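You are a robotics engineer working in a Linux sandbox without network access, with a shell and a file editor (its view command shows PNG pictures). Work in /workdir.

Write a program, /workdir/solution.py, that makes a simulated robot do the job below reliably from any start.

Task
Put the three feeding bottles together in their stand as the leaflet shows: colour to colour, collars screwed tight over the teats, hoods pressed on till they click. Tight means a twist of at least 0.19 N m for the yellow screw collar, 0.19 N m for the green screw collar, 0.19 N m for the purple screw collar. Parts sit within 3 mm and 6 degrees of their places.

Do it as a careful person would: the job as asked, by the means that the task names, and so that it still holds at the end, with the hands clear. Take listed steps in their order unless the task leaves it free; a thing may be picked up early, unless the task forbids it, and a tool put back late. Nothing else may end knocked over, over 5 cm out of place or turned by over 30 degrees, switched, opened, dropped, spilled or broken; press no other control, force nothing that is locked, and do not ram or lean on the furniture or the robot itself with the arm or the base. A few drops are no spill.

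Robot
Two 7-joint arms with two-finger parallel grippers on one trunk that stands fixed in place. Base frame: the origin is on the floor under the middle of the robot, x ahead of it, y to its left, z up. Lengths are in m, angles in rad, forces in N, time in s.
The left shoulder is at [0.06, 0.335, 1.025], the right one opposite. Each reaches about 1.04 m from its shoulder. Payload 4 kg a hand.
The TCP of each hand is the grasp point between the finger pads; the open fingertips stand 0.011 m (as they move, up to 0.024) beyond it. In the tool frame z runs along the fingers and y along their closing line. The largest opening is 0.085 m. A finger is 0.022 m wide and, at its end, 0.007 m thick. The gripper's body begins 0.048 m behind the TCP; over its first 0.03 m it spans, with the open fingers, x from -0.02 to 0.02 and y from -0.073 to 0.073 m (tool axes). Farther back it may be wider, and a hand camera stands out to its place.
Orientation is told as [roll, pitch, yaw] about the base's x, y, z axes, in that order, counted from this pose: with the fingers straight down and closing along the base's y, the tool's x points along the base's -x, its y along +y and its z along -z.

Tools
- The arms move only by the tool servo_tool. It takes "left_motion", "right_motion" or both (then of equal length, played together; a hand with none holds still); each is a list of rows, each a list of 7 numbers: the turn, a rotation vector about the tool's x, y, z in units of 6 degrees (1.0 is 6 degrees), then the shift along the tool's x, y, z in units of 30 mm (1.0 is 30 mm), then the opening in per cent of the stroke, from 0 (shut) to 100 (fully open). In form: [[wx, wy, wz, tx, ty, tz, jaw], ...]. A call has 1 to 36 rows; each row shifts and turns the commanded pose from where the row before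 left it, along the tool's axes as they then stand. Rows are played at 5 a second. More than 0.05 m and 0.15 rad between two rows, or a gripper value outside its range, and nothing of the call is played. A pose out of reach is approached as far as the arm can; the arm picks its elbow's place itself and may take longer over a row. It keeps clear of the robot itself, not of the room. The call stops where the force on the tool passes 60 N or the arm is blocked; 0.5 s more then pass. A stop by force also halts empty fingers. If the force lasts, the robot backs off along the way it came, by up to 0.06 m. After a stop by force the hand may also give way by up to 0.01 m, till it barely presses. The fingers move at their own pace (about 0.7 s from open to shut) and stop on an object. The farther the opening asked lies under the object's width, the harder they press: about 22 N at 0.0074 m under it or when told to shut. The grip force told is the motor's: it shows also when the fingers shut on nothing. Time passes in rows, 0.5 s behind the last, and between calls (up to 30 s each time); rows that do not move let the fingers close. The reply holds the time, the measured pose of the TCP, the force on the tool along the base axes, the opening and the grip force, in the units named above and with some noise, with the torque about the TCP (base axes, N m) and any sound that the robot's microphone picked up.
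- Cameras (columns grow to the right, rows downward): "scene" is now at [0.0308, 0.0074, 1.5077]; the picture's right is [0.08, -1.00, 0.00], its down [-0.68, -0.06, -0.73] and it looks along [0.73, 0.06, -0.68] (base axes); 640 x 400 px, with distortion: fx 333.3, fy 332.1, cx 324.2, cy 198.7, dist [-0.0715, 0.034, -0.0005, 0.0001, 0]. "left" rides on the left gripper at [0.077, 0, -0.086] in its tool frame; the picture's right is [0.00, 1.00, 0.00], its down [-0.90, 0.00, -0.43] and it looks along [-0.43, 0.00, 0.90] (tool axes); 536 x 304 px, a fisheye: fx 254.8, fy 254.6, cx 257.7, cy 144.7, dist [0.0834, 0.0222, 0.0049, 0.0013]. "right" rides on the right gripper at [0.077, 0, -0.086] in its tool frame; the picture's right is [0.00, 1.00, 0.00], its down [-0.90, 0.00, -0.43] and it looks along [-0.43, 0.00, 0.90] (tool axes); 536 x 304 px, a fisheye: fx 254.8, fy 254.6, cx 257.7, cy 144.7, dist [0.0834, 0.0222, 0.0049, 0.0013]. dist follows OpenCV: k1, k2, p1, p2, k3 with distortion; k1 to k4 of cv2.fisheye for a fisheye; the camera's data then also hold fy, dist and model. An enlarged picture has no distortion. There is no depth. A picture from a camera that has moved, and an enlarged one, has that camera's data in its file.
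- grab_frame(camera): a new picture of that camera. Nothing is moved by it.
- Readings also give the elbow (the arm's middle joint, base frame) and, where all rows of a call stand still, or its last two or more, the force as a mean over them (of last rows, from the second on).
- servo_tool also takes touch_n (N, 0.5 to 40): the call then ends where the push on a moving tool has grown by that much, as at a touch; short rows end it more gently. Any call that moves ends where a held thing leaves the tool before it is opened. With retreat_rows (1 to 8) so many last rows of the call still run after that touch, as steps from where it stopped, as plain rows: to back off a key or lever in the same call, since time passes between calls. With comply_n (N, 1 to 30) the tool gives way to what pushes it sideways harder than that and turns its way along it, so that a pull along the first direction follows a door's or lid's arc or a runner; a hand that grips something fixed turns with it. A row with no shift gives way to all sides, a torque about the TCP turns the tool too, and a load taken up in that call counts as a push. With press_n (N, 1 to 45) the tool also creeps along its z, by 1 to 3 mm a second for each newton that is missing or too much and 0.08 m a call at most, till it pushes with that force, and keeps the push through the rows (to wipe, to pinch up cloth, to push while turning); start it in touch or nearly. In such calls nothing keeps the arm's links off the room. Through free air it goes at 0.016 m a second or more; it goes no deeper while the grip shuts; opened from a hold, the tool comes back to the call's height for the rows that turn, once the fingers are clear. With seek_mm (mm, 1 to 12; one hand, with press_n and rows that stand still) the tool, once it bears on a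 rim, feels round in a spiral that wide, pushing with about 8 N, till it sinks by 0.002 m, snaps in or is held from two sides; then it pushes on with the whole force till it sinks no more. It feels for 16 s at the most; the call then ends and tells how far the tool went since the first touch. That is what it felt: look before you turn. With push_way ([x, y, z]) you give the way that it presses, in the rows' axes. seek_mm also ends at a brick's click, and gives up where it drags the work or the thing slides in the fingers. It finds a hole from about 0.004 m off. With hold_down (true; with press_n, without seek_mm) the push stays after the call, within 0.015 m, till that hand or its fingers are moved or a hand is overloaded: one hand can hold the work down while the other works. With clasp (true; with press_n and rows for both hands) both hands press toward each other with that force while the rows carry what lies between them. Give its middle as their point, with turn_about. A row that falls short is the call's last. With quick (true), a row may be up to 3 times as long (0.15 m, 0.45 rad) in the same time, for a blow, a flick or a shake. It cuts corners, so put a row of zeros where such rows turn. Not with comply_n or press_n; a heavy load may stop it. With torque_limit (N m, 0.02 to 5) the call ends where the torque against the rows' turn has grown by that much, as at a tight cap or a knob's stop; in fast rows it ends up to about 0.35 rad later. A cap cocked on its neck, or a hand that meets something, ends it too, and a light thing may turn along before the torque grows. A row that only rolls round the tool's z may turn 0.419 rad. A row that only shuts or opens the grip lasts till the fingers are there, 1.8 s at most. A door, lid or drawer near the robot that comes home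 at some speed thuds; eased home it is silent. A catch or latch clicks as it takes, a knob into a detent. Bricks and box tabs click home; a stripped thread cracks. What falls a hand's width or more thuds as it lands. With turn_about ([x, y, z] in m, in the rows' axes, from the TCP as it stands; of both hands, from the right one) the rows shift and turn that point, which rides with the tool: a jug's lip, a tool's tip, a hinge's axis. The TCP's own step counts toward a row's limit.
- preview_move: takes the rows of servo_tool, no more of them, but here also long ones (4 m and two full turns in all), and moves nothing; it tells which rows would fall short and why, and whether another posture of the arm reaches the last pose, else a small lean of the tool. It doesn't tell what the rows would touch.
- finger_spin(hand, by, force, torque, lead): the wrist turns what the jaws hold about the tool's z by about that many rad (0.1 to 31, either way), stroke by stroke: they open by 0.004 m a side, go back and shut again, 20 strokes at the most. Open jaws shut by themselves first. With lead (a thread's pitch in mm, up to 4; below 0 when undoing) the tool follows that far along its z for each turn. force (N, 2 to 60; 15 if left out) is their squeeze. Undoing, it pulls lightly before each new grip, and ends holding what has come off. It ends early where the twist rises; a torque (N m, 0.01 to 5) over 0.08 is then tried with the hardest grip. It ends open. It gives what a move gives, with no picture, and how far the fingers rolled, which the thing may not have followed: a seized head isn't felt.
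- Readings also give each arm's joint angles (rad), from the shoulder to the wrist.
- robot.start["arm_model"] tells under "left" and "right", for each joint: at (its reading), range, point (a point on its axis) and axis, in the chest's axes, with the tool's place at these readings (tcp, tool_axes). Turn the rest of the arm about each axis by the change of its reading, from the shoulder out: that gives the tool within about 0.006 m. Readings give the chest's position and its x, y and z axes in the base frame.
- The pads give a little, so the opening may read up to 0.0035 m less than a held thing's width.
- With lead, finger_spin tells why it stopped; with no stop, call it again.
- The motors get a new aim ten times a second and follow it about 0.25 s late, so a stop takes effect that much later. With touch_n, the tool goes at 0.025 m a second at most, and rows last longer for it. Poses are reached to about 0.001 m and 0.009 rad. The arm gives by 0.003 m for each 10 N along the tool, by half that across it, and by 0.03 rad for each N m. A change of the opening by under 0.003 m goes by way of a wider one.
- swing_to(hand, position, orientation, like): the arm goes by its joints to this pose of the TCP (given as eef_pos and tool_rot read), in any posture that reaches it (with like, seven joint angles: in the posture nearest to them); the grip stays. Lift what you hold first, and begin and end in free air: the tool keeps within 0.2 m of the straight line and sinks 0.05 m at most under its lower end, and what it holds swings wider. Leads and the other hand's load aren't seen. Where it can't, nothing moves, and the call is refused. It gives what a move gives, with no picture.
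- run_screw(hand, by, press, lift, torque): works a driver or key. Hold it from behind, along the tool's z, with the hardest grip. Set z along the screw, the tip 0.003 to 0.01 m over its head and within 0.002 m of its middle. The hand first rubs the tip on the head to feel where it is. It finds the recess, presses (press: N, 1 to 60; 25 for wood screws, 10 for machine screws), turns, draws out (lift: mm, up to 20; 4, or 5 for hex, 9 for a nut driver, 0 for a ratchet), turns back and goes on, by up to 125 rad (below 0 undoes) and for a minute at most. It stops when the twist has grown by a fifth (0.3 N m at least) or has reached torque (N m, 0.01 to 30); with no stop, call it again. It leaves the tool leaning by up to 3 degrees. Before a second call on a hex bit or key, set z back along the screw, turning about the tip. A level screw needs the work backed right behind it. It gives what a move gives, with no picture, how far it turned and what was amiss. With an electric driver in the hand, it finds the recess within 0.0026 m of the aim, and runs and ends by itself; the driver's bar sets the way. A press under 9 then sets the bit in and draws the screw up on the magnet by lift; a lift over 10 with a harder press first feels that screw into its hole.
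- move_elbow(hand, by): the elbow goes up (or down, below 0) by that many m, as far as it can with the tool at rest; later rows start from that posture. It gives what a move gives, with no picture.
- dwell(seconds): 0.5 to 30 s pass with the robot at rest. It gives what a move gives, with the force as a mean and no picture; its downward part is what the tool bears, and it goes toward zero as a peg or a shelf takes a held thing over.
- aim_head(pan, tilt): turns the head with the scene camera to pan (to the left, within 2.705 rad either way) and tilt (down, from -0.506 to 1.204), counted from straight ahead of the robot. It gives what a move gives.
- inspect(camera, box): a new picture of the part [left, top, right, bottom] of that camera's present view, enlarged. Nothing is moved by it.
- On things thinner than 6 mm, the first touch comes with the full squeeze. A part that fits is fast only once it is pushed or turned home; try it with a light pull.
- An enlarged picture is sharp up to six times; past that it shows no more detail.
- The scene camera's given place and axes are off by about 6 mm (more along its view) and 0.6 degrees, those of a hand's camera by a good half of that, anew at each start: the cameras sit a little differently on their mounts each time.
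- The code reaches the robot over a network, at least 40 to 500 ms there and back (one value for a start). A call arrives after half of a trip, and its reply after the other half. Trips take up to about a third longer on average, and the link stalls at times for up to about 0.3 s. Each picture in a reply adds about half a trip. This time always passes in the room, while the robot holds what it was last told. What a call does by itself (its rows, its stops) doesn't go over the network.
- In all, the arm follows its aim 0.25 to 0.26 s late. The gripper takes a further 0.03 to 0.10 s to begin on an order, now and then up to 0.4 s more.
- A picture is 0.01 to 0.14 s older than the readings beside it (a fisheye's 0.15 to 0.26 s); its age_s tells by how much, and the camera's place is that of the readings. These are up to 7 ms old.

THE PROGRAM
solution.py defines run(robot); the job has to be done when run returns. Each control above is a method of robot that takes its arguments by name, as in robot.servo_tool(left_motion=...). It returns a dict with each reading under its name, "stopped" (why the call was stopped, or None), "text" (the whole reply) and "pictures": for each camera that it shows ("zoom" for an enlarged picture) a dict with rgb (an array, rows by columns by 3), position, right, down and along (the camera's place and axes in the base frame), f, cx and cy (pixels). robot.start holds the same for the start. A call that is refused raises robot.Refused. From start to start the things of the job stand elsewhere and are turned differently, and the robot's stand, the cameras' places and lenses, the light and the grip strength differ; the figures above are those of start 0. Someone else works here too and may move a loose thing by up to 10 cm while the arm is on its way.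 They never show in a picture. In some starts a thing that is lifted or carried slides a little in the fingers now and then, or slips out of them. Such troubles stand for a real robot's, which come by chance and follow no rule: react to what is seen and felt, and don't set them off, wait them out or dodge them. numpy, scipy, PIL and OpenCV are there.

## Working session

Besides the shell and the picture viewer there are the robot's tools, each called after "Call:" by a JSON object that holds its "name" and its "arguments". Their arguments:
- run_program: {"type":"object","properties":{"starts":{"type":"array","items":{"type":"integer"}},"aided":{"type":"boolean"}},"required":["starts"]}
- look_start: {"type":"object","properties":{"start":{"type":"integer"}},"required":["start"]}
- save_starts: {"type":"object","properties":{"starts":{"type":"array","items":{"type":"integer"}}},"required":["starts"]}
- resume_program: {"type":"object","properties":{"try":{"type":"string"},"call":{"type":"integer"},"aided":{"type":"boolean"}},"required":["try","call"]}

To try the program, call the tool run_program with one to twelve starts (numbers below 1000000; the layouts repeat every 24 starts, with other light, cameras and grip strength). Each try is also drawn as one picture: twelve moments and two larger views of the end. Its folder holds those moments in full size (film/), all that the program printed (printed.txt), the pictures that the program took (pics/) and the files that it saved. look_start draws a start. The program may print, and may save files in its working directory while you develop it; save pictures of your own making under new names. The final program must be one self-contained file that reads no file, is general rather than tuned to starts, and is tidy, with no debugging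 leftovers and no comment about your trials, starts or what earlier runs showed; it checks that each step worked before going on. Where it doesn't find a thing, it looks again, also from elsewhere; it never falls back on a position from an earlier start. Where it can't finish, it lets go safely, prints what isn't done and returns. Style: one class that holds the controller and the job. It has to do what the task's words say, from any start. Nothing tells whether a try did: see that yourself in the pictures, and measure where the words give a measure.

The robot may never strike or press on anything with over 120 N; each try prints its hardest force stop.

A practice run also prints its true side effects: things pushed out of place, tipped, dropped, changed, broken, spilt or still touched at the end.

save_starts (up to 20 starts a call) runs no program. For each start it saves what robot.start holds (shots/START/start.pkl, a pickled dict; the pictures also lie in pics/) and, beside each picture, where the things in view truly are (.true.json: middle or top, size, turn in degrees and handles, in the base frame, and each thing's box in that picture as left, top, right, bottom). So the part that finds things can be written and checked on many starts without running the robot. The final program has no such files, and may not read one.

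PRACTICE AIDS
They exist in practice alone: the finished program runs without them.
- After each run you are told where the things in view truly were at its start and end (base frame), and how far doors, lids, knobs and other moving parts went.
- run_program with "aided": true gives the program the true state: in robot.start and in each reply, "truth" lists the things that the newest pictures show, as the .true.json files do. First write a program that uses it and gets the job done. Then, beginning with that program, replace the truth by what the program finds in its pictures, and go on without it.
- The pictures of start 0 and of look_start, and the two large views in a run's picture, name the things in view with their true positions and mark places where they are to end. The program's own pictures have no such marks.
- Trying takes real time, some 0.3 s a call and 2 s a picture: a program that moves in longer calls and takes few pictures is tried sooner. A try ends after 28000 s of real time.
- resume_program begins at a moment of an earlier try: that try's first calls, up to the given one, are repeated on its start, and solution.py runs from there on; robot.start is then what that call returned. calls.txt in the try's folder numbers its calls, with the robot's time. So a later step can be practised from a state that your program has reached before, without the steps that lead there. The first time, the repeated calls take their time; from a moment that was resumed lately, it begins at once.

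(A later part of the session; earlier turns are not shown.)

```bash
cd /workdir; cat src/c_move.py
```

```text
class BottleJob:
    """The controller of both arms, and the job."""

    def __init__(self, robot):
        self.robot = robot
        self.state = robot.start
        self.jaw = {hand: STROKE for hand in HANDS}
        self.mount = {hand: np.zeros(6) for hand in HANDS}
        self.midway = {hand: [0.0] for hand in HANDS}
        self.white = {hand: np.full(3, 200.0) for hand in HANDS}
        self.parked = set()
        self.table = COUNTER_GUESS
        self.rings = {}
        self.calibrated = False
        self.parts = []
        self.vacated = []
        self.last_seen = None
        self.searches = 0
        self.fitted = {}
        self.tight = set()
        self.held = None
        self.clicked = False
        self.troubles = 0

    @staticmethod
    def require(condition, trouble):
        if not condition:
            raise RuntimeError(trouble)

    # ------------------------------------------------------------------ motion

    def command(self, control, **arguments):
        """Gives a motion command, listens for a click and notices if the held part is lost."""
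        self.state = control(**arguments)
        self.clicked |= "snap" in self.state["text"]
        held = self.held
        if held and ("left the tool" in (self.state["stopped"] or "")
                     or self.state[held.hand + "_opening"] < PARTS[held.part.kind].width / 4):
            held.part.foot, self.held = self.held_part().foot, None
            self.forget(held.part)
            raise RuntimeError(f"the {named(held.part)} slipped out of the fingers")

    def frame(self, hand):
        turn = Rotation.from_euler("xyz", self.state[hand + "_tool_rot"]).as_matrix()
        return np.array(self.state[hand + "_eef_pos"]), turn @ TOOL_AT_ZERO

    def pose(self, hand):
        tcp, tool = self.frame(hand)
        heading = np.arctan2(tool[0, 1], -tool[1, 1])
        if abs(heading) > 2.4 and heading * SIDE[hand] * self.state[hand + "_joint angles"][6] > 0:
            heading -= 2 * np.pi * np.sign(heading)
        return np.array([*tcp, heading, np.arctan2(tool[2, 0], -tool[2, 2])])

    def centred(self, hand, poses):
        """The poses with the point that the camera has seen midway between the fingers in the TCP's place."""
        poses = np.array(poses)
        poses[..., :3] -= axes(poses[..., 3], poses[..., 4])[..., 1] * np.median(self.midway[hand])
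        return poses

    def rows(self, hand, poses, rest):
        """The servo rows that lead from the measured pose through these poses and then stand still."""
        tcp, tool = self.frame(hand)
        rows = []
        for pose in poses:
            turned = axes(*pose[3:])
            turn = Rotation.from_matrix(tool.T @ turned).as_rotvec()
            rows.append([*turn / (6 * DEG), *tool.T @ (pose[:3] - tcp) / 0.03])
            tcp, tool = pose[:3], turned
        return [[*map(float, row), 100 * self.jaw[hand] / STROKE] for row in rows + [[0] * 6] * rest]

    def play(self, hand, poses, rest=0, **options):
        """Takes the hand through closely spaced poses; tells whether it got there unhindered."""
        self.parked.discard(hand)
        size = 36 - rest
        for i in range(0, max(len(poses), 1), size):
            rows = self.rows(hand, poses[i:i + size], rest if i + size >= len(poses) else 0)
            self.command(self.robot.servo_tool, **{hand + "_motion": rows}, **options)
            if self.state["stopped"] or "out of reach" in self.state["text"]:
                return False
        return True

    def move(self, hand, *goals, step=0.044, rest=0, **options):
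        """Takes the hand in straight lines from goal to goal, gently if it carries something."""
        poses, turn = [self.pose(hand)], 0.13
        if self.held and self.held.hand == hand:
            step, turn = min(step, 0.012), 0.07
        for goal in goals:
            change = goal - poses[-1]
            count = int(max(np.linalg.norm(change[:3]) / step, np.hypot(*change[3:]) / turn)) + 1
            poses.extend(np.linspace(poses[-1], goal, count + 1)[1:])
        return self.play(hand, poses[1:], rest, **options)

    def go(self, hand, *goals, **options):
        """A move through free air, which has to arrive."""
        self.move(hand, *goals, **options)
        self.require(not self.state["stopped"], f"the {hand} hand was stopped on its way")
        miss = self.pose(hand) - goals[-1]
        self.require(np.linalg.norm(miss[:3]) < 0.012 and np.abs(miss[3:]).max() < 0.05,
                     f"the {hand} hand did not get where it was sent")

    def set_jaw(self, hand, opening):
        self.jaw[hand] = opening
        self.play(hand, [], rest=1)
        return self.state[hand + "_opening"]

    def swing(self, hand, pose, flipped=False):
        """Brings the arm by its joints into the elbow-up posture for this pose."""
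        turn = Rotation.from_matrix(axes(*pose[3:]) @ TOOL_AT_ZERO).as_euler("xyz")
        self.parked.discard(hand)
        try:
            self.command(self.robot.swing_to, hand=hand, position=pose[:3].tolist(), orientation=turn.tolist(),
                         like=posture(hand, pose, flipped)[0].tolist())
        except self.robot.Refused:
            self.go(hand, pose)

    def hub(self, hand):
        return np.array([0.48, SIDE[hand] * 0.33, self.table + PARK_HEIGHT - 0.02, 0, 5 * DEG])

    def level_hub(self, hand):
        return np.array([0.62, SIDE[hand] * 0.25, self.table + PARK_HEIGHT - 0.03, -SIDE[hand] * 12 * DEG, 76 * DEG])

    def climb(self, hand, pose, height=TRAVEL_HEIGHT):
        """Poses straight above the given one, up to that height over the table."""
        top = self.table + height
        return [raised(hand, pose, z) for z in (pose[2] + 0.05, pose[2] + 0.10) if z < top - 0.02] + (
            [raised(hand, pose, top)] if pose[2] < top - 0.005 else [])

    def park(self, hand):
        if hand in self.parked:
            return
        aside = np.array([0.34, SIDE[hand] * 0.63, self.table + PARK_HEIGHT, SIDE[hand] * 30 * DEG, 0])
        self.straighten(hand)
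        self.go(hand, *self.climb(hand, self.pose(hand)), self.hub(hand), aside)
        self.parked.add(hand)

    def straighten(self, hand):
        """Brings the arm back to its usual posture if the shoulder or the wrist has wound itself up."""
        joints = self.state[hand + "_joint angles"]
        if abs(joints[2]) > 1.2 or abs(joints[4]) > 2.4 or joints[5] < 0:
            self.go(hand, *self.climb(hand, self.pose(hand)), self.hub(hand))
            self.swing(hand, self.hub(hand))

    def travel(self, hand, goal, height=TRAVEL_HEIGHT, **options):
        """Takes the hand to the goal over the top of everything, with the other hand out of the way."""
        self.park(OTHER[hand])
        self.straighten(hand)
        way = [self.hub(hand)] if hand in self.parked else self.climb(hand, self.pose(hand), height)
        self.go(hand, *way, *self.climb(hand, goal, height)[::-1], goal, **options)

    def home_in(self, hand, goal, point, drops):
        """Comes down on the goal in steps, each correcting where the given tool-frame point stands.

        The arm wanders a little with every move, so small sideways misses are averaged rather than chased.
        """
        aim = goal[:3] + axes(*goal[3:]) @ point
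        for count, drop in enumerate(drops):
            tcp, tool = self.frame(hand)
            miss = aim + drop * UP - (tcp + tool @ point)
            if np.linalg.norm(miss[:2]) < 0.0015:
                miss[:2] /= count + 2
            if np.linalg.norm(miss) > 0.0005 and not self.shift(hand, miss, rest=1, touch_n=4):
                return False
        return True

    def shift(self, hand, by, step=0.01, rest=0, **options):
        """Moves the hand in a straight line, without turning it; tells whether it got there unhindered."""
        count = int(np.linalg.norm(by) / step) + 1
        jaw = 100 * self.jaw[hand] / STROKE
        row = [0, 0, 0, *map(float, self.frame(hand)[1].T @ by / count / 0.03), jaw]
        self.command(self.robot.servo_tool, **{hand + "_motion": [row] * count + [[0] * 6 + [jaw]] * rest}, **options)
        return not self.state["stopped"] and "out of reach" not in self.state["text"]

    # ---------------------------------------------------------------- planning

    def obstacles(self, but=()):
        """The stand and the parts as upright cylinders: x, y, radius, top."""
        ends = self.rings[COLOURS[0]], self.rings[COLOURS[-1]]
        found = [[*centre[:2], 0.045, centre[2]] for centre in np.linspace(*ends, 7)]
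        for part in self.parts:
            if not any(part is other for other in but):
                found += cylinders(part)
        return np.array(found)

    def clearance(self, points, obstacles):
        """The least distance from each set of points to the obstacles."""
        least = np.full(points.shape[:-2], 1.0)
        low, high = points.reshape(-1, 3).min(0), points.reshape(-1, 3).max(0)
        for x, y, radius, top in obstacles:
            if (low[:2] - 0.08 < [x, y]).all() and (high[:2] + 0.08 > [x, y]).all():
                out = np.hypot(points[..., 0] - x, points[..., 1] - y) - radius
                over = points[..., 2] - top
                gap = np.hypot(np.maximum(out, 0), np.maximum(over, 0)) + np.minimum(np.maximum(out, over), 0)
                least = np.minimum(least, gap.min(-1))
        return least

    def overhang(self, points):
        """A cost for reaching out beyond the places of the job's things, where unknown things may stand."""
        places = [part.foot[:2] for part in self.parts] + [place[:2] for place in self.vacated]
        places += [(ring + 0.07 * way)[:2] for ring in self.rings.values() for way in level(np.arange(8) * np.pi / 4)]
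        hull = ConvexHull(places + [(0, -0.9), (0, 0.9), (0.38, -0.7), (0.38, 0.7)]).equations
        beyond = (points[..., :2] @ hull[:, :2].T + hull[:, 2]).max(-1)
        allowed = np.interp(points[..., 2] - self.table, [0.16, 0.18, 0.28, 0.30], [0.025, 0.05, 0.05, 0.13])
        return excess(beyond - allowed, 0, 0.02).max(-1)

    def crowding(self, poses, opening, but=()):
        """A cost for how near the hand comes to things in these poses; infinite where it would touch them."""
        points = placed(hand_points(opening), poses)
        gap = self.clearance(points, self.obstacles(but))
        return np.where(gap > 0.002, excess(-gap, -0.016, 0.005) + self.overhang(points), np.inf)

    def parts_at(self, place):
        return [part for part in self.parts if apart(part.foot, place) < 0.02]

    def stack(self, colour):
        return [part for (_, place), part in self.fitted.items() if place == colour]

    def effort(self, hand, poses, opening, straight, but):
        """A cost for coming down to each pose and going up again, the lowest stretch without leaning further."""
        heights = poses[..., 2] + 0.05, poses[..., 2] + 0.10, self.table + TRAVEL_HEIGHT
        above = [raised(hand, poses, z) for z in heights]
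        cost = np.max([strain(hand, way) for way in (poses, lifted(poses, straight), *above)], 0)
        cost += ((above[-1][..., 4] - poses[..., 4]) / (15 * DEG)) ** 2
        able = np.isfinite(cost)
        if able.any():
            cost[able] += np.max([self.crowding(way[able], opening, but) for way in (poses, *above[:2])], 0)
        return cost

    def grasps(self, hand, kind, foot, straight, but, rims=()):
        """For each lean, the best pose to hold such a part standing at this foot, and its cost."""
        shape = PARTS[kind]
        headings = bearing(hand, foot) + HEADINGS
        poses = grasp_poses(foot, shape.pads, shape.width, headings, LEANS[:, None])
        cost = self.effort(hand, poses, shape.opening, straight, but) + 0.1 * HEADINGS ** 2
        for direction, distance, weight in rims:
            askew = headings - direction
            reach = (shape.opening / 2 + 0.007) * np.abs(np.sin(askew)) + 0.013 * np.abs(np.cos(askew))
            cost += weight * np.clip((reach - distance + 0.006) / 0.008, 0, 1.5)
        return poses[np.arange(len(LEANS)), cost.argmin(1)], cost.min(1)

    def plan_carry(self, part, goal, below, hands=HANDS):
        """The hand and the two poses, of equal lean, that take a standing part to the goal most easily."""
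        plans = []
        for hand in hands:
            picks, pick_cost = self.grasps(hand, part.kind, part.foot, 0.02, self.parts_at(part.foot), part.rims)
            puts, put_cost = self.grasps(hand, part.kind, goal, 0.05, [part, *below])
            between = np.linspace(*raised(hand, [picks, puts], self.table + TRAVEL_HEIGHT), 5)
            cost = pick_cost + put_cost + 0.5 * strain(hand, between).max(0) + (LEANS / (25 * DEG)) ** 2
            if part.kind == "bottle":
                # At a greater lean the camera looks into the bottle's mouth and cannot see it tilt in the fingers.
                cost += excess(LEANS, 18 * DEG, 4 * DEG)
            best = cost.argmin()
            plans.append(SimpleNamespace(hand=hand, pick=picks[best], put=puts[best], goal=goal, cost=cost[best],
                                         width=PARTS[part.kind].width))
        return min(plans, key=lambda plan: plan.cost)

    def pinches(self, hand, part, points, headings, floor):
        """Poses, by point, heading and lean, that have the point between the pads.

        With them: how far each was raised to keep the fingers over the floor and the hand over a tray's rim, and its cost.
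        """
        shape, girth = PARTS[part.kind], 2 * PARTS[part.kind].bulk[0][0]
        heading, lean = np.broadcast_arrays(headings[..., None], RIGHTING_LEANS)
        tcp = points[:, None, None] - axes(heading, lean)[..., 2] * (fingertip(girth) - 0.009)
        corners = hand_points(girth)
        floors = np.where(corners[:, 2] > -0.03, floor, self.table + TRAY_RIM + 0.002)
        lift = np.maximum((floors - axes(0, RIGHTING_LEANS)[:, 2] @ corners.T).max(-1) - tcp[..., 2], 0)
        poses = np.concatenate([tcp + lift[..., None] * UP, heading[..., None], lean[..., None]], -1)
        return poses, lift, self.effort(hand, poses, shape.opening, 0.02, [part]) + ((lean - 8 * DEG) / (35 * DEG)) ** 2

    def righting_picks(self, hand, part):
        """The poses in which this hand can take a fallen part, closing across its axis, and their costs."""
        waists = part.foot + np.outer(PARTS[part.kind].waists, part.axis)
        under = [top for *centre, radius, top in self.obstacles([part])
                 if top < waists[0, 2] and apart(waists[0, :2], centre) < radius + 0.01]
        floor = max(part.foot[2] - underside(part.kind, part.axis) + 0.004, max(under, default=0) + 0.002,
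                    self.table + TRAY_RIM + 0.0015 if part.rims else 0)
        ahead = bearing(hand, waists)[:, None]
        lengthwise = wrapped(np.arctan2(part.axis[1], part.axis[0]) + np.array([0, np.pi]) - ahead)
        turns = HEADINGS if tilt(part) > 165 * DEG else lengthwise
        poses, lift, cost = self.pinches(hand, part, waists, ahead + turns, floor)
        cost += (lift / 0.006) ** 2 + np.arange(len(waists))[:, None, None]
        able = np.isfinite(cost) & (lift < 0.013)
        return poses[able], cost[able]

    def righting_puts(self, hand, part):
        """The poses in which this hand can let go of a part over a free place, those places, and the costs.

        Each has three costs: if the part will stand, and if it will lie pointing with or against the heading
        and has to be taken again.
        """
        def risk(place):
            """A part may roll when it is let go: a tray holds it, and the counter's edge is on the robot's side."""
            return 2 * (place[2] < self.table + 0.002) + excess(self.rings[COLOURS[1]][0] - place[0], 0, 0.04)

        shape, length = PARTS[part.kind], tallness(part.kind)
        places = np.array(sorted(self.free_places(part), key=lambda place: risk(place) - SIDE[hand] * 5 * place[1])[:5])
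        headings = bearing(hand, places)[:, None] + HEADINGS[1::2]
        poses, lift, cost = self.pinches(hand, part, places + max(shape.waists[0], 0.028) * UP, headings, 0)
        cost += (lift * length / 0.0006) ** 2 + np.array([risk(place) for place in places])[:, None, None]
        ends = places[:, None, None] + level(headings)[:, :, None] * np.linspace(-0.7, 0.7, 5)[:, None] * length
        room = excess(-self.clearance(ends + 0.005 * UP, self.obstacles([part])), -shape.bulk[0][0] - 0.02, 0.005)
        again = [cost + np.minimum(cost[..., np.abs(RIGHTING_LEANS - lean).argmin()] + room, 40)[..., None]
                 for lean in (-24 * DEG, 56 * DEG)]
        able = np.isfinite(cost)
        return poses[able], places[np.nonzero(able)[0]], [each[able] for each in (cost, *again)]

    def plan_righting(self, part, hands=HANDS):
        """The hand, and the poses in which it takes a fallen part and lets go of it as nearly upright as it can."""
        shape, plans = PARTS[part.kind], [SimpleNamespace(cost=np.inf)]
        for hand in hands if self.free_places(part) else ():
            picks, pick_cost = self.righting_picks(hand, part)
            puts, places, (standing, ahead, back) = self.righting_puts(hand, part)
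            slope = np.arctan2(level(picks[:, 3]) @ part.axis, part.axis[2])
            left = wrapped((slope + picks[:, 4])[:, None] - puts[:, 4])
            lying = np.where(left > 0, ahead, back) + 60 + np.minimum((np.abs(left) / DEG - 84) ** 2 / 30, 30)
            cost = pick_cost[:, None] + np.minimum(standing + 2 * (left / shape.rocking) ** 6, lying)
            i, k = np.unravel_index(np.argsort(cost, None)[:3000], cost.shape)
            if len(i):
                between = np.linspace(*raised(hand, [picks[i], puts[k]], self.table + TRAVEL_HEIGHT), 9)
                total = cost[i, k] + 0.5 * strain(hand, between).max(0)
                i, k = i[total.argmin()], k[total.argmin()]
                plans.append(SimpleNamespace(hand=hand, pick=picks[i], put=puts[k], goal=places[k], cost=total.min(),
                                             width=2 * shape.bulk[0][0], left=left[i, k]))
        return min(plans, key=lambda plan: plan.cost)

    def plan_view(self, hand, target, height, slants, tilts, like):
        """A pose at that height, near the given one, from which the camera sees the target.

        The line of sight is to slant from the vertical by an angle within slants, and to pass the tool's z
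        on the fingers' side by an angle within tilts.
        """
        headings = bearing(hand, target) + np.arange(-120, 121, 10) * DEG
        grid = np.array(list(product(headings, np.arange(0, 51, 5) * DEG, np.linspace(*tilts, 5) * DEG)))
        slant = grid[:, 1] - grid[:, 2]
        wanted = (np.abs(slant) >= slants[0] * DEG - 1e-6) & (np.abs(slant) <= slants[1] * DEG + 1e-6)
        (heading, lean, _), slant = grid[wanted].T, slant[wanted]
        offset = axes(heading, lean) @ CAMERA
        drop = self.table + height + offset[:, 2] - target[2]
        camera = target + UP * drop[:, None] - level(heading) * (drop * np.tan(slant))[:, None]
        poses = np.column_stack([camera - offset, heading, lean])
        cost = strain(hand, poses) + 0.5 * np.sum((poses[:, 3:] - like[3:]) ** 2, 1)
        cost += self.overhang(placed(hand_points(STROKE)[::3], poses))
        others = self.obstacles(self.parts_at(target))
        sight = target + np.linspace(0.1, 0.6, 11)[:, None] * (camera - target)[:, None]
        cost += excess(-self.clearance(sight, others[others[:, 3] > target[2] + 0.02].reshape(-1, 4)), -0.04, 0.01)
        return poses[cost.argmin()], cost.min()

    def plan_twist(self, colour):
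        """Which hand holds the bottle from the side, and between which poses the other one turns the collar."""
        bottle, collar = self.fitted["bottle", colour], self.fitted["collar", colour]
        stack, shape, plans = self.stack(colour), PARTS["collar"], []
        for hand in HANDS:
            headings = bearing(hand, collar.foot) + np.arange(-130, 131, 5) * DEG
            leans = np.array([0, 5, 10, 15, 20, 27, 34]) * DEG
            turns = grasp_poses(collar.foot, (0.0, 0.013), shape.width, headings, leans[:, None])
            cost = np.maximum(strain(hand, turns), strain(hand, lifted(turns, 0.01)))
            overhead = np.minimum(strain(hand, at_height(turns, self.table + TRAVEL_HEIGHT)), 1e3)
            able = np.isfinite(cost)
            if not able.any():
                continue
            cost[able] += self.crowding(turns[able], shape.opening, stack)
            points = hand_points(shape.opening)
            points[points[:, 0] > 0.06, 2] += 0.015
            points = placed(points, turns[able])
            for hold in self.holds(OTHER[hand], bottle, stack):
                total = cost.copy()
                gap = self.gap_to_hand(points, hold.pose)
                total[able] += np.where(gap > 0.006, excess(-gap, -0.016, 0.005), np.inf)
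                for steps in (20, 18, 16, 14, 12, 10, 8, 6):
                    worst = np.lib.stride_tricks.sliding_window_view(total, steps + 1, axis=1).max(-1)
                    worst += (leans[:, None] / (15 * DEG)) ** 2
                    i, k = np.unravel_index(worst.argmin(), worst.shape)
                    entry = k + np.argmin((total[i] + overhead[i])[k:k + steps + 1])
                    plans.append(SimpleNamespace(hand=hand, hold=hold, headings=(headings[k + steps], headings[k]),
                                                 entry=headings[entry], lean=leans[i],
                                                 cost=worst[i, k] + hold.cost + 60 / steps))
        return min(plans, key=lambda plan: plan.cost, default=SimpleNamespace(cost=np.inf))

    def holds(self, hand, bottle, stack):
        """The best few ways for this hand to hold the bottle from the side."""
        heading, lean = np.array(list(product(np.arange(-90, 91, 6) * DEG, np.array([68, 73, 78]) * DEG))).T
        along = axes(heading, lean)[:, :, 2]
        poses = np.column_stack([bottle.foot + 0.062 * UP - 0.008 * along, heading, lean])
        backs = poses - np.column_stack([0.07 * along, 0 * along[:, :2]])
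        crowding = np.maximum(self.crowding(poses, PARTS["collar"].opening, stack),
                              self.crowding(backs, PARTS["collar"].opening, stack))
        cost = crowding + 0.3 * np.maximum(strain(hand, poses, True), strain(hand, lifted(backs, 0.1), True))
        cost += excess(SIDE[hand] * heading, 0.2, 0.2) + heading ** 2
        return [SimpleNamespace(pose=poses[i], back=backs[i], cost=cost[i])
                for i in np.argsort(cost)[:12] if np.isfinite(cost[i])]

    def gap_to_hand(self, points, pose):
        """The least distance from each set of points to the hand that holds a bottle, its fingers left out."""
        local = (points - pose[:3]) @ axes(*pose[3:])
        boxes = hand_boxes(PARTS["bottle"].width)[8:]
        return np.min([np.linalg.norm(np.maximum(np.maximum(low - local, local - high), 0), axis=-1).min(-1)
                       for low, high in boxes], 0)
```

```bash
cd /workdir; cat src/d_see.py
```

```text
    # ---------------------------------------------------------------- pictures

    def picture(self, hand, centre=None, radius=0.0):
        """A picture from the hand's camera: the whole view, or enlarged round a ball in the room."""
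        tcp, tool = self.frame(hand)
        if centre is None:
            lens = self.robot.grab_frame(camera=hand)["pictures"][hand]
        else:
            whole = self.robot.start["pictures"][hand]
            seen = ((centre - tcp) @ tool - CAMERA) @ CAMERA_AXES
            half = max(whole["f"] * np.arcsin(min(radius / np.linalg.norm(seen), 0.6)), 30)
            size, margin = np.array(whole["rgb"].shape[1::-1]), np.array([half, min(half, 100)])
            spot = np.clip(fisheye(seen, whole), margin, size - margin)
            box = [*np.maximum(spot - half, 0), *np.minimum(spot + half, size)]
            lens = self.robot.inspect(camera=hand, box=[int(edge) for edge in box])["pictures"]["zoom"]
        turn = Rotation.from_matrix(np.array([lens["right"], lens["down"], lens["along"]]).T)
        return SimpleNamespace(hand=hand, lens=lens, whole=centre is None, turn=turn, tcp=tcp, tool=tool, edges=None,
                               opening=self.state[hand + "_opening"], rgb=np.float32(lens["rgb"] / self.white[hand]))

    def eye(self, view):
        return view.lens["position"] + view.turn.apply(self.mount[view.hand][:3])

    def project(self, view, points):
        lens, turn = view.lens, view.turn * Rotation.from_rotvec(self.mount[view.hand][3:])
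        seen = (points - self.eye(view)) @ turn.as_matrix()
        if view.whole:
            return fisheye(seen, lens)
        return seen[..., :2] / np.maximum(seen[..., 2:], 1e-6) * lens["f"] + [lens["cx"], lens["cy"]]

    def behind_fingers(self, view, points):
        start, end = (points - view.tcp) @ view.tool, (self.eye(view) - view.tcp) @ view.tool
        rays = start[:, None] + (end - start)[:, None] * np.arange(0, 0.9, 0.02)[:, None]
        return np.any([((rays > low - 0.0005) & (rays < high + 0.0005)).all(-1).any(-1)
                       for low, high in hand_boxes(view.opening)[:9]], 0)

    def match(self, view, thing, free, rounds=MATCH_ROUNDS):
        """Moves a round thing, in the ways that are free, until its edges lie on the picture's.

        Returns the moved thing, with a score between 0 and 1 for how well they do.
        """
        if view.edges is None:
            view.edges = edge_field(view.rgb)
        eye, pivot, random = self.eye(view), middle(thing), np.random.default_rng(0)
        scale = view.lens["f"] / np.linalg.norm(pivot - eye)
        in_ring = thing.kind == "bottle" and any(apart(thing.foot, ring) < 0.015 for ring in self.rings.values())
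        floor = self.table + RING_HEIGHT if in_ring else 0.0

        def motion(guesses):
            turn = Rotation.from_rotvec(guesses @ free[:, 3:]).as_matrix()
            return pivot + guesses @ free[:, :3] - turn @ pivot, turn

        def pixels(guesses):
            shift, turn = motion(guesses)
            return self.project(view, shift[:, None] + points @ np.swapaxes(turn, 1, 2))

        def scores(guesses):
            return dot(look_up(field, pixels(guesses)), doubled).mean(1)

        def merits(guesses):
            fit = scores(guesses)
            return fit / max(fit.max(), 1e-3) - 0.004 * dot(guesses, guesses)

        guesses = np.zeros((1, len(free)))
        for blur, keep, brood in rounds:
            shift, turn = motion(guesses[0])
            points, directions = outline(thing.kind, shift + turn @ thing.foot, turn @ thing.axis, eye)
            seen = np.flatnonzero((points[:, 2] > floor) & ~self.behind_fingers(view, points))[::1 + (blur > 0.0005)]
            if len(seen) < 15:
                return altered(thing, score=0.0)
            along = unit(self.project(view, points + 1e-4 * directions) - self.project(view, points))[seen]
            doubled = np.column_stack([along[:, 1] ** 2 - along[:, 0] ** 2, -2 * along[:, 0] * along[:, 1]])
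            points, field = (points[seen] - shift) @ turn, cv2.GaussianBlur(view.edges, (0, 0), blur * scale)
            # A step's size is such that it moves the edges by about their blur.
            moves = dot(pixels(guesses[0] + 0.1 * np.eye(len(free))) - pixels(guesses[:1]), along[:, ::-1] * [1, -1])
            stiffness = moves @ moves.T / len(points) / (0.1 * scale * blur) ** 2 + np.eye(len(free))
            step = np.linalg.cholesky(np.linalg.inv(stiffness))
            if len(guesses) < keep:
                scattered = random.normal(0, 1.3, (120 * keep, len(free)))
                for guess in scattered[np.argsort(-merits(scattered))[:400]]:
                    if len(guesses) < keep and dot((guesses - guess) @ stiffness, guesses - guess).min() > 1.5:
                        guesses = np.vstack([guesses, guess])
            for size in (0.7, 0.4):
                young = guesses[:, None] + random.normal(0, size, (len(guesses), brood, len(free))) @ step.T
                young[:, 0] = guesses
                merit = merits(young.reshape(-1, len(free))).reshape(len(guesses), brood)
                guesses = young[np.arange(len(young)), merit.argmax(1)][np.argsort(-merit.max(1))[:keep]]
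        shift, turn = motion(guesses[0])
        return altered(thing, foot=shift + turn @ thing.foot, axis=turn @ thing.axis, score=scores(guesses[:1])[0])

    def has_colour(self, view, part):
        """Whether the picture shows the part's own colour where the part is taken to be."""
        radius, height = PARTS[part.kind].patch
        sight = self.eye(view) - part.foot
        toward = unit(sight - (sight @ part.axis) * part.axis)
        arc = np.outer(np.cos(np.linspace(-1, 1, 21)), toward) + np.outer(np.sin(np.linspace(-1, 1, 21)),
                                                                          np.cross(part.axis, toward))
        rgb = look_up(view.rgb, self.project(view, part.foot + height * part.axis + radius * arc))
        strength, off = np.median(chroma(rgb, part.colour), 1)
        self.note(f"colour {part.kind} {part.colour} strength {strength:.2f} off {off / max(strength, .01):.2f}")
        if part.colour is None:
            return 0.12 < strength < 0.6 and abs(off) < 0.3 * strength
        if part.kind == "bottle":
            return strength > 0.08 and abs(off) < 0.5 * strength
        return strength > 0.25 and abs(off) < (0.14 if part.colour == "yellow" else 0.35) * strength

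    def map_of(self, view, height, spacing):
        """A grid of points at that height over the counter, and their colours in the picture."""
        x, y = np.meshgrid(np.arange(0.30, 1.0, spacing), np.arange(-0.66, 0.90, spacing), indexing="ij")
        points = np.stack([x, y, self.table + height + 0 * x], -1)
        return points, look_up(view.rgb, self.project(view, points), np.nan)

    def balance(self, hand):
        """Takes the counter's colour as this camera's white."""
        rgb = self.map_of(self.picture(hand), 0.0, 0.01)[1][14:54].reshape(-1, 3)
        rgb = rgb[np.isfinite(rgb[:, 0])]
        self.white[hand] = self.white[hand] * np.median(rgb[rgb.sum(1) > np.median(rgb.sum(1))], 0)

    # ------------------------------------------------------------------- stand

    def spot_stand(self, view):
        """Looks in a whole view for a row of three rings in the three colours; tells whether it is there."""
        spacing = 0.0025
        points, rgb = self.map_of(view, RING_HEIGHT, spacing)
        radii = np.hypot(*np.mgrid[-20:21, -20:21]) * spacing
        bands = [(radii >= inner) & (radii <= outer) for inner, outer in ((0.030, 0.037), (0, 0.024), (0.042, 0.048))]
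        kernel = sum(sign * band / band.sum() for sign, band in zip((1, -1, -1), bands))
        maps = [cv2.dilate(cv2.filter2D(np.clip(tint(rgb, colour), 0, 0.25), -1, kernel), np.ones((3, 3)))
                for colour in COLOURS]
        cells, headings = np.argwhere(maps[1] >= 0.5 * maps[1].max())[:2000], np.arange(0, 360, 2) * DEG
        ahead = level(headings)[:, :2] * RING_SPACING / spacing
        rings = np.array([look_up(ring, (cells[:, None] + side * ahead)[..., ::-1]) for ring, side in zip(maps, (-1, 0, 1))])
        merit = rings.min(0) + 0.1 * rings.sum(0)
        if not merit.size or merit.max() < 0.08:
            return False
        i, k = np.unravel_index(merit.argmax(), merit.shape)
        self.rings = dict(zip(COLOURS, stand_rings(*points[tuple(cells[i])], headings[k])))
        return True

    def match_ring(self, view, colour, within):
        ring = SimpleNamespace(kind="ring", foot=self.rings[colour], axis=UP)
        return self.match(view, ring, freedom(np.diag([within, within, 0.003])))

    def calibration_poses(self, hand):
        """Poses from which the camera sees the stand from several sides and in several parts of its view."""
        stand, poses = self.rings[COLOURS[1]], []
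        turn, lean = np.array(list(product(np.arange(-20, 21, 10), np.arange(-16, 21, 4)))).T
        for bear, tip, back, aside in ((-70, 28, 12, 0.04), (-20, 42, 12, -0.06), (10, 12, 22, 0.06), (70, 28, 12, -0.04)):
            heading = bearing(hand, stand) + (bear + turn) * DEG
            tool = axes(heading, (tip + lean) * DEG)
            sight = tool @ [-np.sin(back * DEG), 0, np.cos(back * DEG)]
            tcp = stand + aside * tool[..., 1] - tool @ CAMERA
            tcp += sight * ((self.table + TRAVEL_HEIGHT - tcp[:, 2]) / sight[:, 2])[:, None]
            options = np.column_stack([tcp, heading, (tip + lean) * DEG])
            cost = strain(hand, options) + (turn / 15) ** 2 + (lean / 8) ** 2
            cost += self.overhang(placed(hand_points(STROKE)[::3], options))
            if cost.min() < 40:
                poses.append(options[cost.argmin()])
        return poses

    def sight_rings(self, hand):
        """Pictures of the stand from several sides, each with the pixels of the rings' centres."""
        sightings = []
        for pose in self.calibration_poses(hand):
            self.travel(hand, pose, rest=4)
            view = self.picture(hand, self.rings[COLOURS[1]], 0.14)
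            rings = [self.match_ring(view, colour, 0.005) for colour in COLOURS]
            sightings += [(view, k, self.project(view, ring.foot)) for k, ring in enumerate(rings) if ring.score > GOOD_MATCH]
            self.note(f"rings {[round(float(ring.score), 2) for ring in rings]}")
        return sightings

    def calibrate(self, hand, sightings, doubt):
        """Finds how the camera sits on the hand and where the stand is; returns the counter's height."""
        row = self.rings[COLOURS[-1]] - self.rings[COLOURS[0]]
        start = np.r_[np.zeros(6), self.rings[COLOURS[1]][:2], self.table + RING_HEIGHT, np.arctan2(row[1], row[0])]
        doubts = np.r_[[0.003] * 3, [0.008] * 3, 1, 1, doubt, 1]

        def misses(guess):
            self.mount[hand], rings = guess[:6], stand_rings(*guess[6:])
            return np.concatenate([(self.project(view, rings[k]) - pixel) / 0.15 for view, k, pixel in sightings]
                                  + [(guess - start) / doubts])

        best = least_squares(misses, start, loss="soft_l1", x_scale=1e-3).x
        self.note(f"calibrated {hand} {best * 1e3} median miss {np.median(np.abs(misses(best))):.2f}")
        self.require(np.median(np.abs(misses(best))) < 5, f"the {hand} camera's pictures of the stand do not agree")
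        self.rings = dict(zip(COLOURS, stand_rings(*best[6:])))
        return best[8] - RING_HEIGHT

    def find_stand(self, hand):
        """Looks for the stand from one place after another; what is fitted has gone along with it."""
        for pose in self.survey_poses(hand) + self.survey_poses(hand, again=True):
            self.travel(hand, pose, rest=2)
            if not self.fitted:
                self.balance(hand)
            if self.spot_stand(self.picture(hand)):
                for (_, colour), part in self.fitted.items():
                    part.foot[:2] = self.rings[colour][:2]
                return
        raise RuntimeError("the stand is nowhere to be seen")

    # ------------------------------------------------------------------- parts

    def missing(self):
        """The kinds and colours of the parts whose place is not known."""
        wanted = [(kind, None if kind == "teat" else colour) for kind in KINDS for colour in COLOURS]
        for part in self.parts:
            wanted.remove((part.kind, part.colour))
        return wanted

    def candidates(self, view, kind, colour):
        """Spots at which the whole view has a patch of colour like such a part's, standing or else dropped."""
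        (radius, height), girth, spacing = PARTS[kind].patch, PARTS[kind].bulk[0][0], 0.003
        points, rgb = self.map_of(view, height + TRAY_FLOOR / 2, spacing)
        like = np.clip(tint(rgb, colour) / {"bottle": 0.1, "teat": 0.2}.get(kind, 0.3), 0, 1)
        toward = np.float32(unit((self.eye(view) - points)[..., 1::-1]))
        cells = np.float32(np.moveaxis(np.indices(like.shape)[::-1], 0, -1))

        def around(radius, arc):
            turns = [np.float32([[np.cos(a), np.sin(a)], [-np.sin(a), np.cos(a)]]) for a in np.linspace(-arc, arc, 9)]
            return np.mean([look_up(like, cells + toward @ turn * (radius / spacing)) for turn in turns], 0)

        near = apart(points, self.eye(view)) < 0.3
        if kind == "bottle":
            # The band of a standing bottle shows on its near side only.
            spots = peaks(points, near * (around(radius, 1.0) - around(girth + 0.01, 1.0) - around(radius / 2, 2.8)), 0.42)
        else:
            spots = peaks(points, near * (around(radius, 2.8) - around(girth + 0.01, 2.8)), 0.42)
        if self.calibrated:
            out = np.hypot(*np.mgrid[-15:16, -15:16]) * spacing - girth
            inside, outside = out < 0.001, (out > 0.005) & (out < 0.014)
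            blobs = near * cv2.filter2D(like, -1, inside / inside.sum() - outside / outside.sum())
            spots += [spot for spot in peaks(points, blobs, 0.13 if kind == "bottle" else 0.3)
                      if all(apart(spot, other) > 0.006 for other in spots)]
        return spots

    def is_explained(self, view, spot):
        """Whether the line of sight to the spot goes through a part or a ring that is known."""
        known = [(part.foot + PARTS[part.kind].patch[1] * part.axis, PARTS[part.kind].bulk[0][0] + 0.004)
                 for part in self.parts] + [(ring, 0.042) for ring in self.rings.values()]
        sight = unit(spot - self.eye(view))
        return any(np.linalg.norm(np.cross(centre - spot, sight)) < radius for centre, radius in known)

    def recognise(self, hand, kind, colour, spot, floor):
        """Looks closely at a spot; returns the part of this colour that rests there on the floor, if any.

        Once the job has begun, a part may have been dropped, so every attitude is tried.
        """
        view = self.picture(hand, spot, 0.6 * tallness(kind) + 0.04)
        rivals = ("collar", "hood") if kind in ("collar", "hood") else (kind,)
        sight = unit(spot - self.eye(view))

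        def guess(kind, axis):
            foot = spot - PARTS[kind].patch[1] * axis
            foot += sight * (floor + underside(kind, axis) - foot[2]) / sight[2]
            return SimpleNamespace(kind=kind, colour=colour, foot=foot, axis=axis, level=False, rims=[])

        def tumble(part, shift, turn, rounds):
            free = freedom([*shift * square_to(sight), 0.008 * sight], turn * square_to(part.axis))
            return self.match(view, part, free, rounds)

        found = [self.match(view, guess(rival, UP), freedom(np.diag([0.006, 0.006, 0.002]))) for rival in rivals]
        if self.calibrated:
            rough = [tumble(guess(rival, axis), 0.006, 10 * DEG, ROUGH_ROUNDS)
                     for rival in rivals for axis in attitudes(rival)]
            rough.sort(key=lambda part: -part.score)
            found += [tumble(part, 0.002, 5 * DEG, MATCH_ROUNDS[1:]) for part in rough[:4]]
        part = max(found, key=lambda part: part.score)
        self.note(f"recognise {kind} {colour} {spot} -> {part.kind} {part.foot} tilt {tilt(part) / DEG:.0f} score {part.score:.2f}")
        least = FAIR_MATCH if part.kind == "bottle" and has_fallen(part) else GOOD_MATCH
        if part.score > least and self.has_colour(view, part):
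            part.foot[2] = max(part.foot[2], self.table + underside(part.kind, part.axis))
            return part
        return None

    def scan(self, hand):
        """Looks for the missing parts in the hand's view."""
        view = self.picture(hand)
        for kind, colour in dict.fromkeys(self.missing()):
            for spot in self.candidates(view, kind, colour):
                if (kind, colour) in self.missing() and not self.is_explained(view, spot):
                    self.enter(self.recognise(hand, kind, colour, spot, self.table + TRAY_FLOOR / 2))

    def scan_stand(self, hand):
        """Looks for the missing parts in the stand's places, into which one may have dropped."""
        for place, (kind, colour) in product(COLOURS, dict.fromkeys(self.missing())):
            if (kind, colour) in self.missing():
                top = self.stack(place)[-1] if self.stack(place) else None
                floor = self.table + HOLE_FLOOR + (PARTS[KINDS[min(KINDS.index(top.kind) + 1, 3)]].seat if top else 0)
                spot = at_height(self.rings[place], floor + PARTS[kind].patch[1])
                self.enter(self.recognise(hand, kind, colour, spot, floor))

    def enter(self, part):
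        """Notes a part that was found, in place of the nearest loose one like it if there would be too many."""
        if part is None or any(other.kind == part.kind and np.linalg.norm(middle(part) - middle(other)) < 0.02
                               for other in self.parts):
            return
        if (part.kind, part.colour) not in self.missing():
            alike = [other for other in self.loose([part.kind]) if other.colour == part.colour]
            if not alike:
                return
            self.forget(min(alike, key=lambda other: apart(other.foot, part.foot)))
        self.note(f"FOUND {named(part)} score {part.score:.2f}", part)
        self.parts.append(part)

    def forget(self, part):
        self.parts = [other for other in self.parts if other is not part]
        self.fitted = {place: other for place, other in self.fitted.items() if other is not part}
        self.last_seen, self.searches = part.foot.copy(), 0

    def survey_poses(self, hand, again=False):
        """Poses from which the camera sees this hand's side of the counter, or sees it in another way."""
        views = {"left": [(0.53, 0.04, 0, 34), (0.50, 0.22, 0, 14), (0.59, 0.40, 0, 30), (0.45, 0.56, 10, 20)],
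                 "right": [(0.52, 0.02, 0, 34), (0.50, -0.17, 0, 16), (0.59, -0.36, 0, 30)]}[hand]
        if again:
            views = [(x, SIDE[hand] * y, SIDE[hand] * heading, lean) for x, y, heading, lean in (
                (0.62, 0.14, -20, 36), (0.40, 0.08, -25, 25), (0.64, 0.30, 0, 40), (0.42, 0.36, 0, 22), (0.55, 0.50, 10, 36))]
        return [np.array([x, y, self.table + PARK_HEIGHT, heading * DEG, lean * DEG]) for x, y, heading, lean in views]

    def sweep(self, hand, poses):
        for pose in poses:
            if self.missing():
                self.travel(hand, pose, rest=2)
                self.scan(hand)

    def survey(self):
        """Finds the stand, sets both cameras right by it, measures the counter's height and finds the parts."""
        sightings, heights = {}, []
        for hand in HANDS[::-1]:
            self.find_stand(hand)
            sightings[hand] = self.sight_rings(hand)
            self.require(len(sightings[hand]) >= 6, f"the {hand} camera does not see the stand well enough")
            heights.append(self.calibrate(hand, sightings[hand], 0.02))
            self.table = np.mean(heights)
            for each in sightings:
                self.calibrate(each, sightings[each], 1e-5)
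            self.sweep(hand, self.survey_poses(hand))
        self.calibrated = True

    def look_over(self, hand, point, slants, turn):
        like = np.array([0, 0, 0, bearing(hand, point) + turn, 20 * DEG])
        self.travel(hand, self.plan_view(hand, point, PARK_HEIGHT - 0.04, slants, (15, 30), like)[0], rest=3)

    def search(self):
        """Looks for the missing parts: first where one was last seen, then in the stand and all over the counter."""
        self.jaw = {hand: STROKE for hand in HANDS}
        last = self.rings[COLOURS[1]] if self.last_seen is None else at_height(self.last_seen, self.table)
        hand = min(HANDS, key=lambda hand: (hand in self.parked) * 0.2 - SIDE[hand] * last[1])
        for slants, turn in (((18, 30), 0), ((0, 15), 1), ((18, 34), -1)):
            if self.missing():
                self.look_over(hand, last, slants, turn)
                self.scan(hand)
        if self.missing():
            self.look_over(hand, self.rings[COLOURS[1]], (18, 30), self.searches % 3 - 1)
            self.scan_stand(hand)
        for again, hand in product((True, False), HANDS):
            self.sweep(hand, self.survey_poses(hand, again))
        self.last_seen, self.searches = None, self.searches + 1

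    def locate(self, hand, part):
        """Measures where exactly a part is that should be about where it was; tells whether it is there."""
        view = self.picture(hand, middle(part), tallness(part.kind) / 2 + 0.035)
        turns = 5 * DEG * square_to(part.axis) if tilt(part) > 0.01 else ()
        found = self.match(view, part, freedom(np.diag([0.004, 0.004, 0.0003 if part.level else 0.002]), turns))
        if not part.level and not has_fallen(found):
            found = self.settle(view, found)
        self.note(f"LOCATE {named(part)} moved {(found.foot - part.foot) * 1e3} tilt {tilt(found) / DEG:.1f} level {found.level} score {found.score:.2f}", found)
        if found.score < np.interp(apart(found.foot, part.foot), [0.001, 0.006], [POOR_MATCH, GOOD_MATCH]):
            return False
        part.foot = at_height(found.foot, part.foot[2]) if part.level else found.foot
        part.axis, part.level = found.axis, found.level
        return True

    def settle(self, view, part):
        """The part standing on the counter or on a tray's floor, whichever fits the picture, or else as it is."""
        trials = [self.match(view, altered(part, foot=at_height(part.foot, self.table + floor), axis=UP, level=True),
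                             freedom(np.diag([0.002, 0.002, 0])[:2]), MATCH_ROUNDS[2:]) for floor in (0, TRAY_FLOOR)]
        best = max(trials, key=lambda trial: trial.score)
        self.note(f"settle z {part.foot[2] - self.table:.4f} scores {part.score:.2f} {trials[0].score:.2f} {trials[1].score:.2f}")
        return best if best.score > 0.85 * part.score else part

    def is_seated(self, hand, part, seat):
        """Whether the picture shows the part upright on its seat; notes where it is in any case."""
        view = self.picture(hand, middle(part), tallness(part.kind) / 2 + 0.035)
        upright = altered(part, foot=at_height(part.foot, seat[2]), axis=UP)
        seated = self.match(view, upright, freedom(np.diag([0.003, 0.003, 0.0004])))
        askew = self.match(view, upright, freedom(np.diag([0.003, 0.003, 0.003]), 5 * DEG * np.eye(3)[:2]))
        wrong = askew.score > 1.2 * seated.score and (askew.foot[2] > seat[2] + 0.0018 or tilt(askew) > 4 * DEG)
        found = askew if wrong else seated
        self.note(f"SEATED {named(part)} {not wrong} off {(seated.foot - seat) * 1e3} score {seated.score:.2f}; askew {(askew.foot - seat) * 1e3} tilt {tilt(askew) / DEG:.1f} score {askew.score:.2f}", found)
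        if found.score > POOR_MATCH:
            part.foot, part.axis, part.level = found.foot if wrong else at_height(found.foot, seat[2]), found.axis, not wrong
        return not wrong and found.score > FAIR_MATCH and apart(found.foot, seat) < 0.005

    def locate_ring(self, hand, colour):
        ring = self.match_ring(self.picture(hand, self.rings[colour], 0.07), colour, 0.004)
        self.note(f"RING {colour} {ring.foot} moved {(ring.foot - self.rings[colour]) * 1e3} score {ring.score:.2f}")
        if ring.score > FAIR_MATCH:
            self.rings[colour] = at_height(ring.foot, self.table + RING_HEIGHT)
        return ring.score > FAIR_MATCH

    def held_part(self):
        """The held part where it is now."""
        tcp, tool = self.frame(self.held.hand)
        return altered(self.held.part, foot=tcp + tool @ self.held.foot, axis=tool @ self.held.axis)

    def check_grip(self, standing=False):
        """Measures how the held part sits in the fingers: while it still stands, or else if it has slid in them."""
        held, part = self.held, self.held_part()
        view = self.picture(held.hand, middle(part), tallness(part.kind) / 2 + 0.03)
        ahead, across, along = view.tool.T
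        sight = UP if standing else unit(middle(part) - self.eye(view))
        aside = np.array([across, np.cross(across, sight)])
        still = self.match(view, part, freedom(0.0015 * aside if standing else [*0.0005 * aside, 0.0008 * sight]))
        slid = self.match(view, part, freedom([0.004 * ahead, 0.0006 * across, 0.004 * along],
                                              [5 * DEG * across, 3 * DEG * np.cross(across, part.axis)]))
        found = slid if slid.score > 1.15 * still.score else still
        moved = found.score > FAIR_MATCH and (standing or found is slid or np.linalg.norm(aside @ (still.foot - part.foot)) > 0.0007)
        self.note(f"GRIP {part.kind} {'FIRST ' if standing else 'SLID ' * int(moved)}still {(still.foot - part.foot) @ view.tool * 1e3} {still.score:.2f} slid {(slid.foot - part.foot) @ view.tool * 1e3} turned {np.cross(part.axis, slid.axis) @ view.tool / DEG} {slid.score:.2f}", found if moved else part)
        if moved:
            held.foot, held.axis = (found.foot - view.tcp) @ view.tool, found.axis @ view.tool
        if moved and standing:
            self.midway[held.hand].append(held.foot[1])
```

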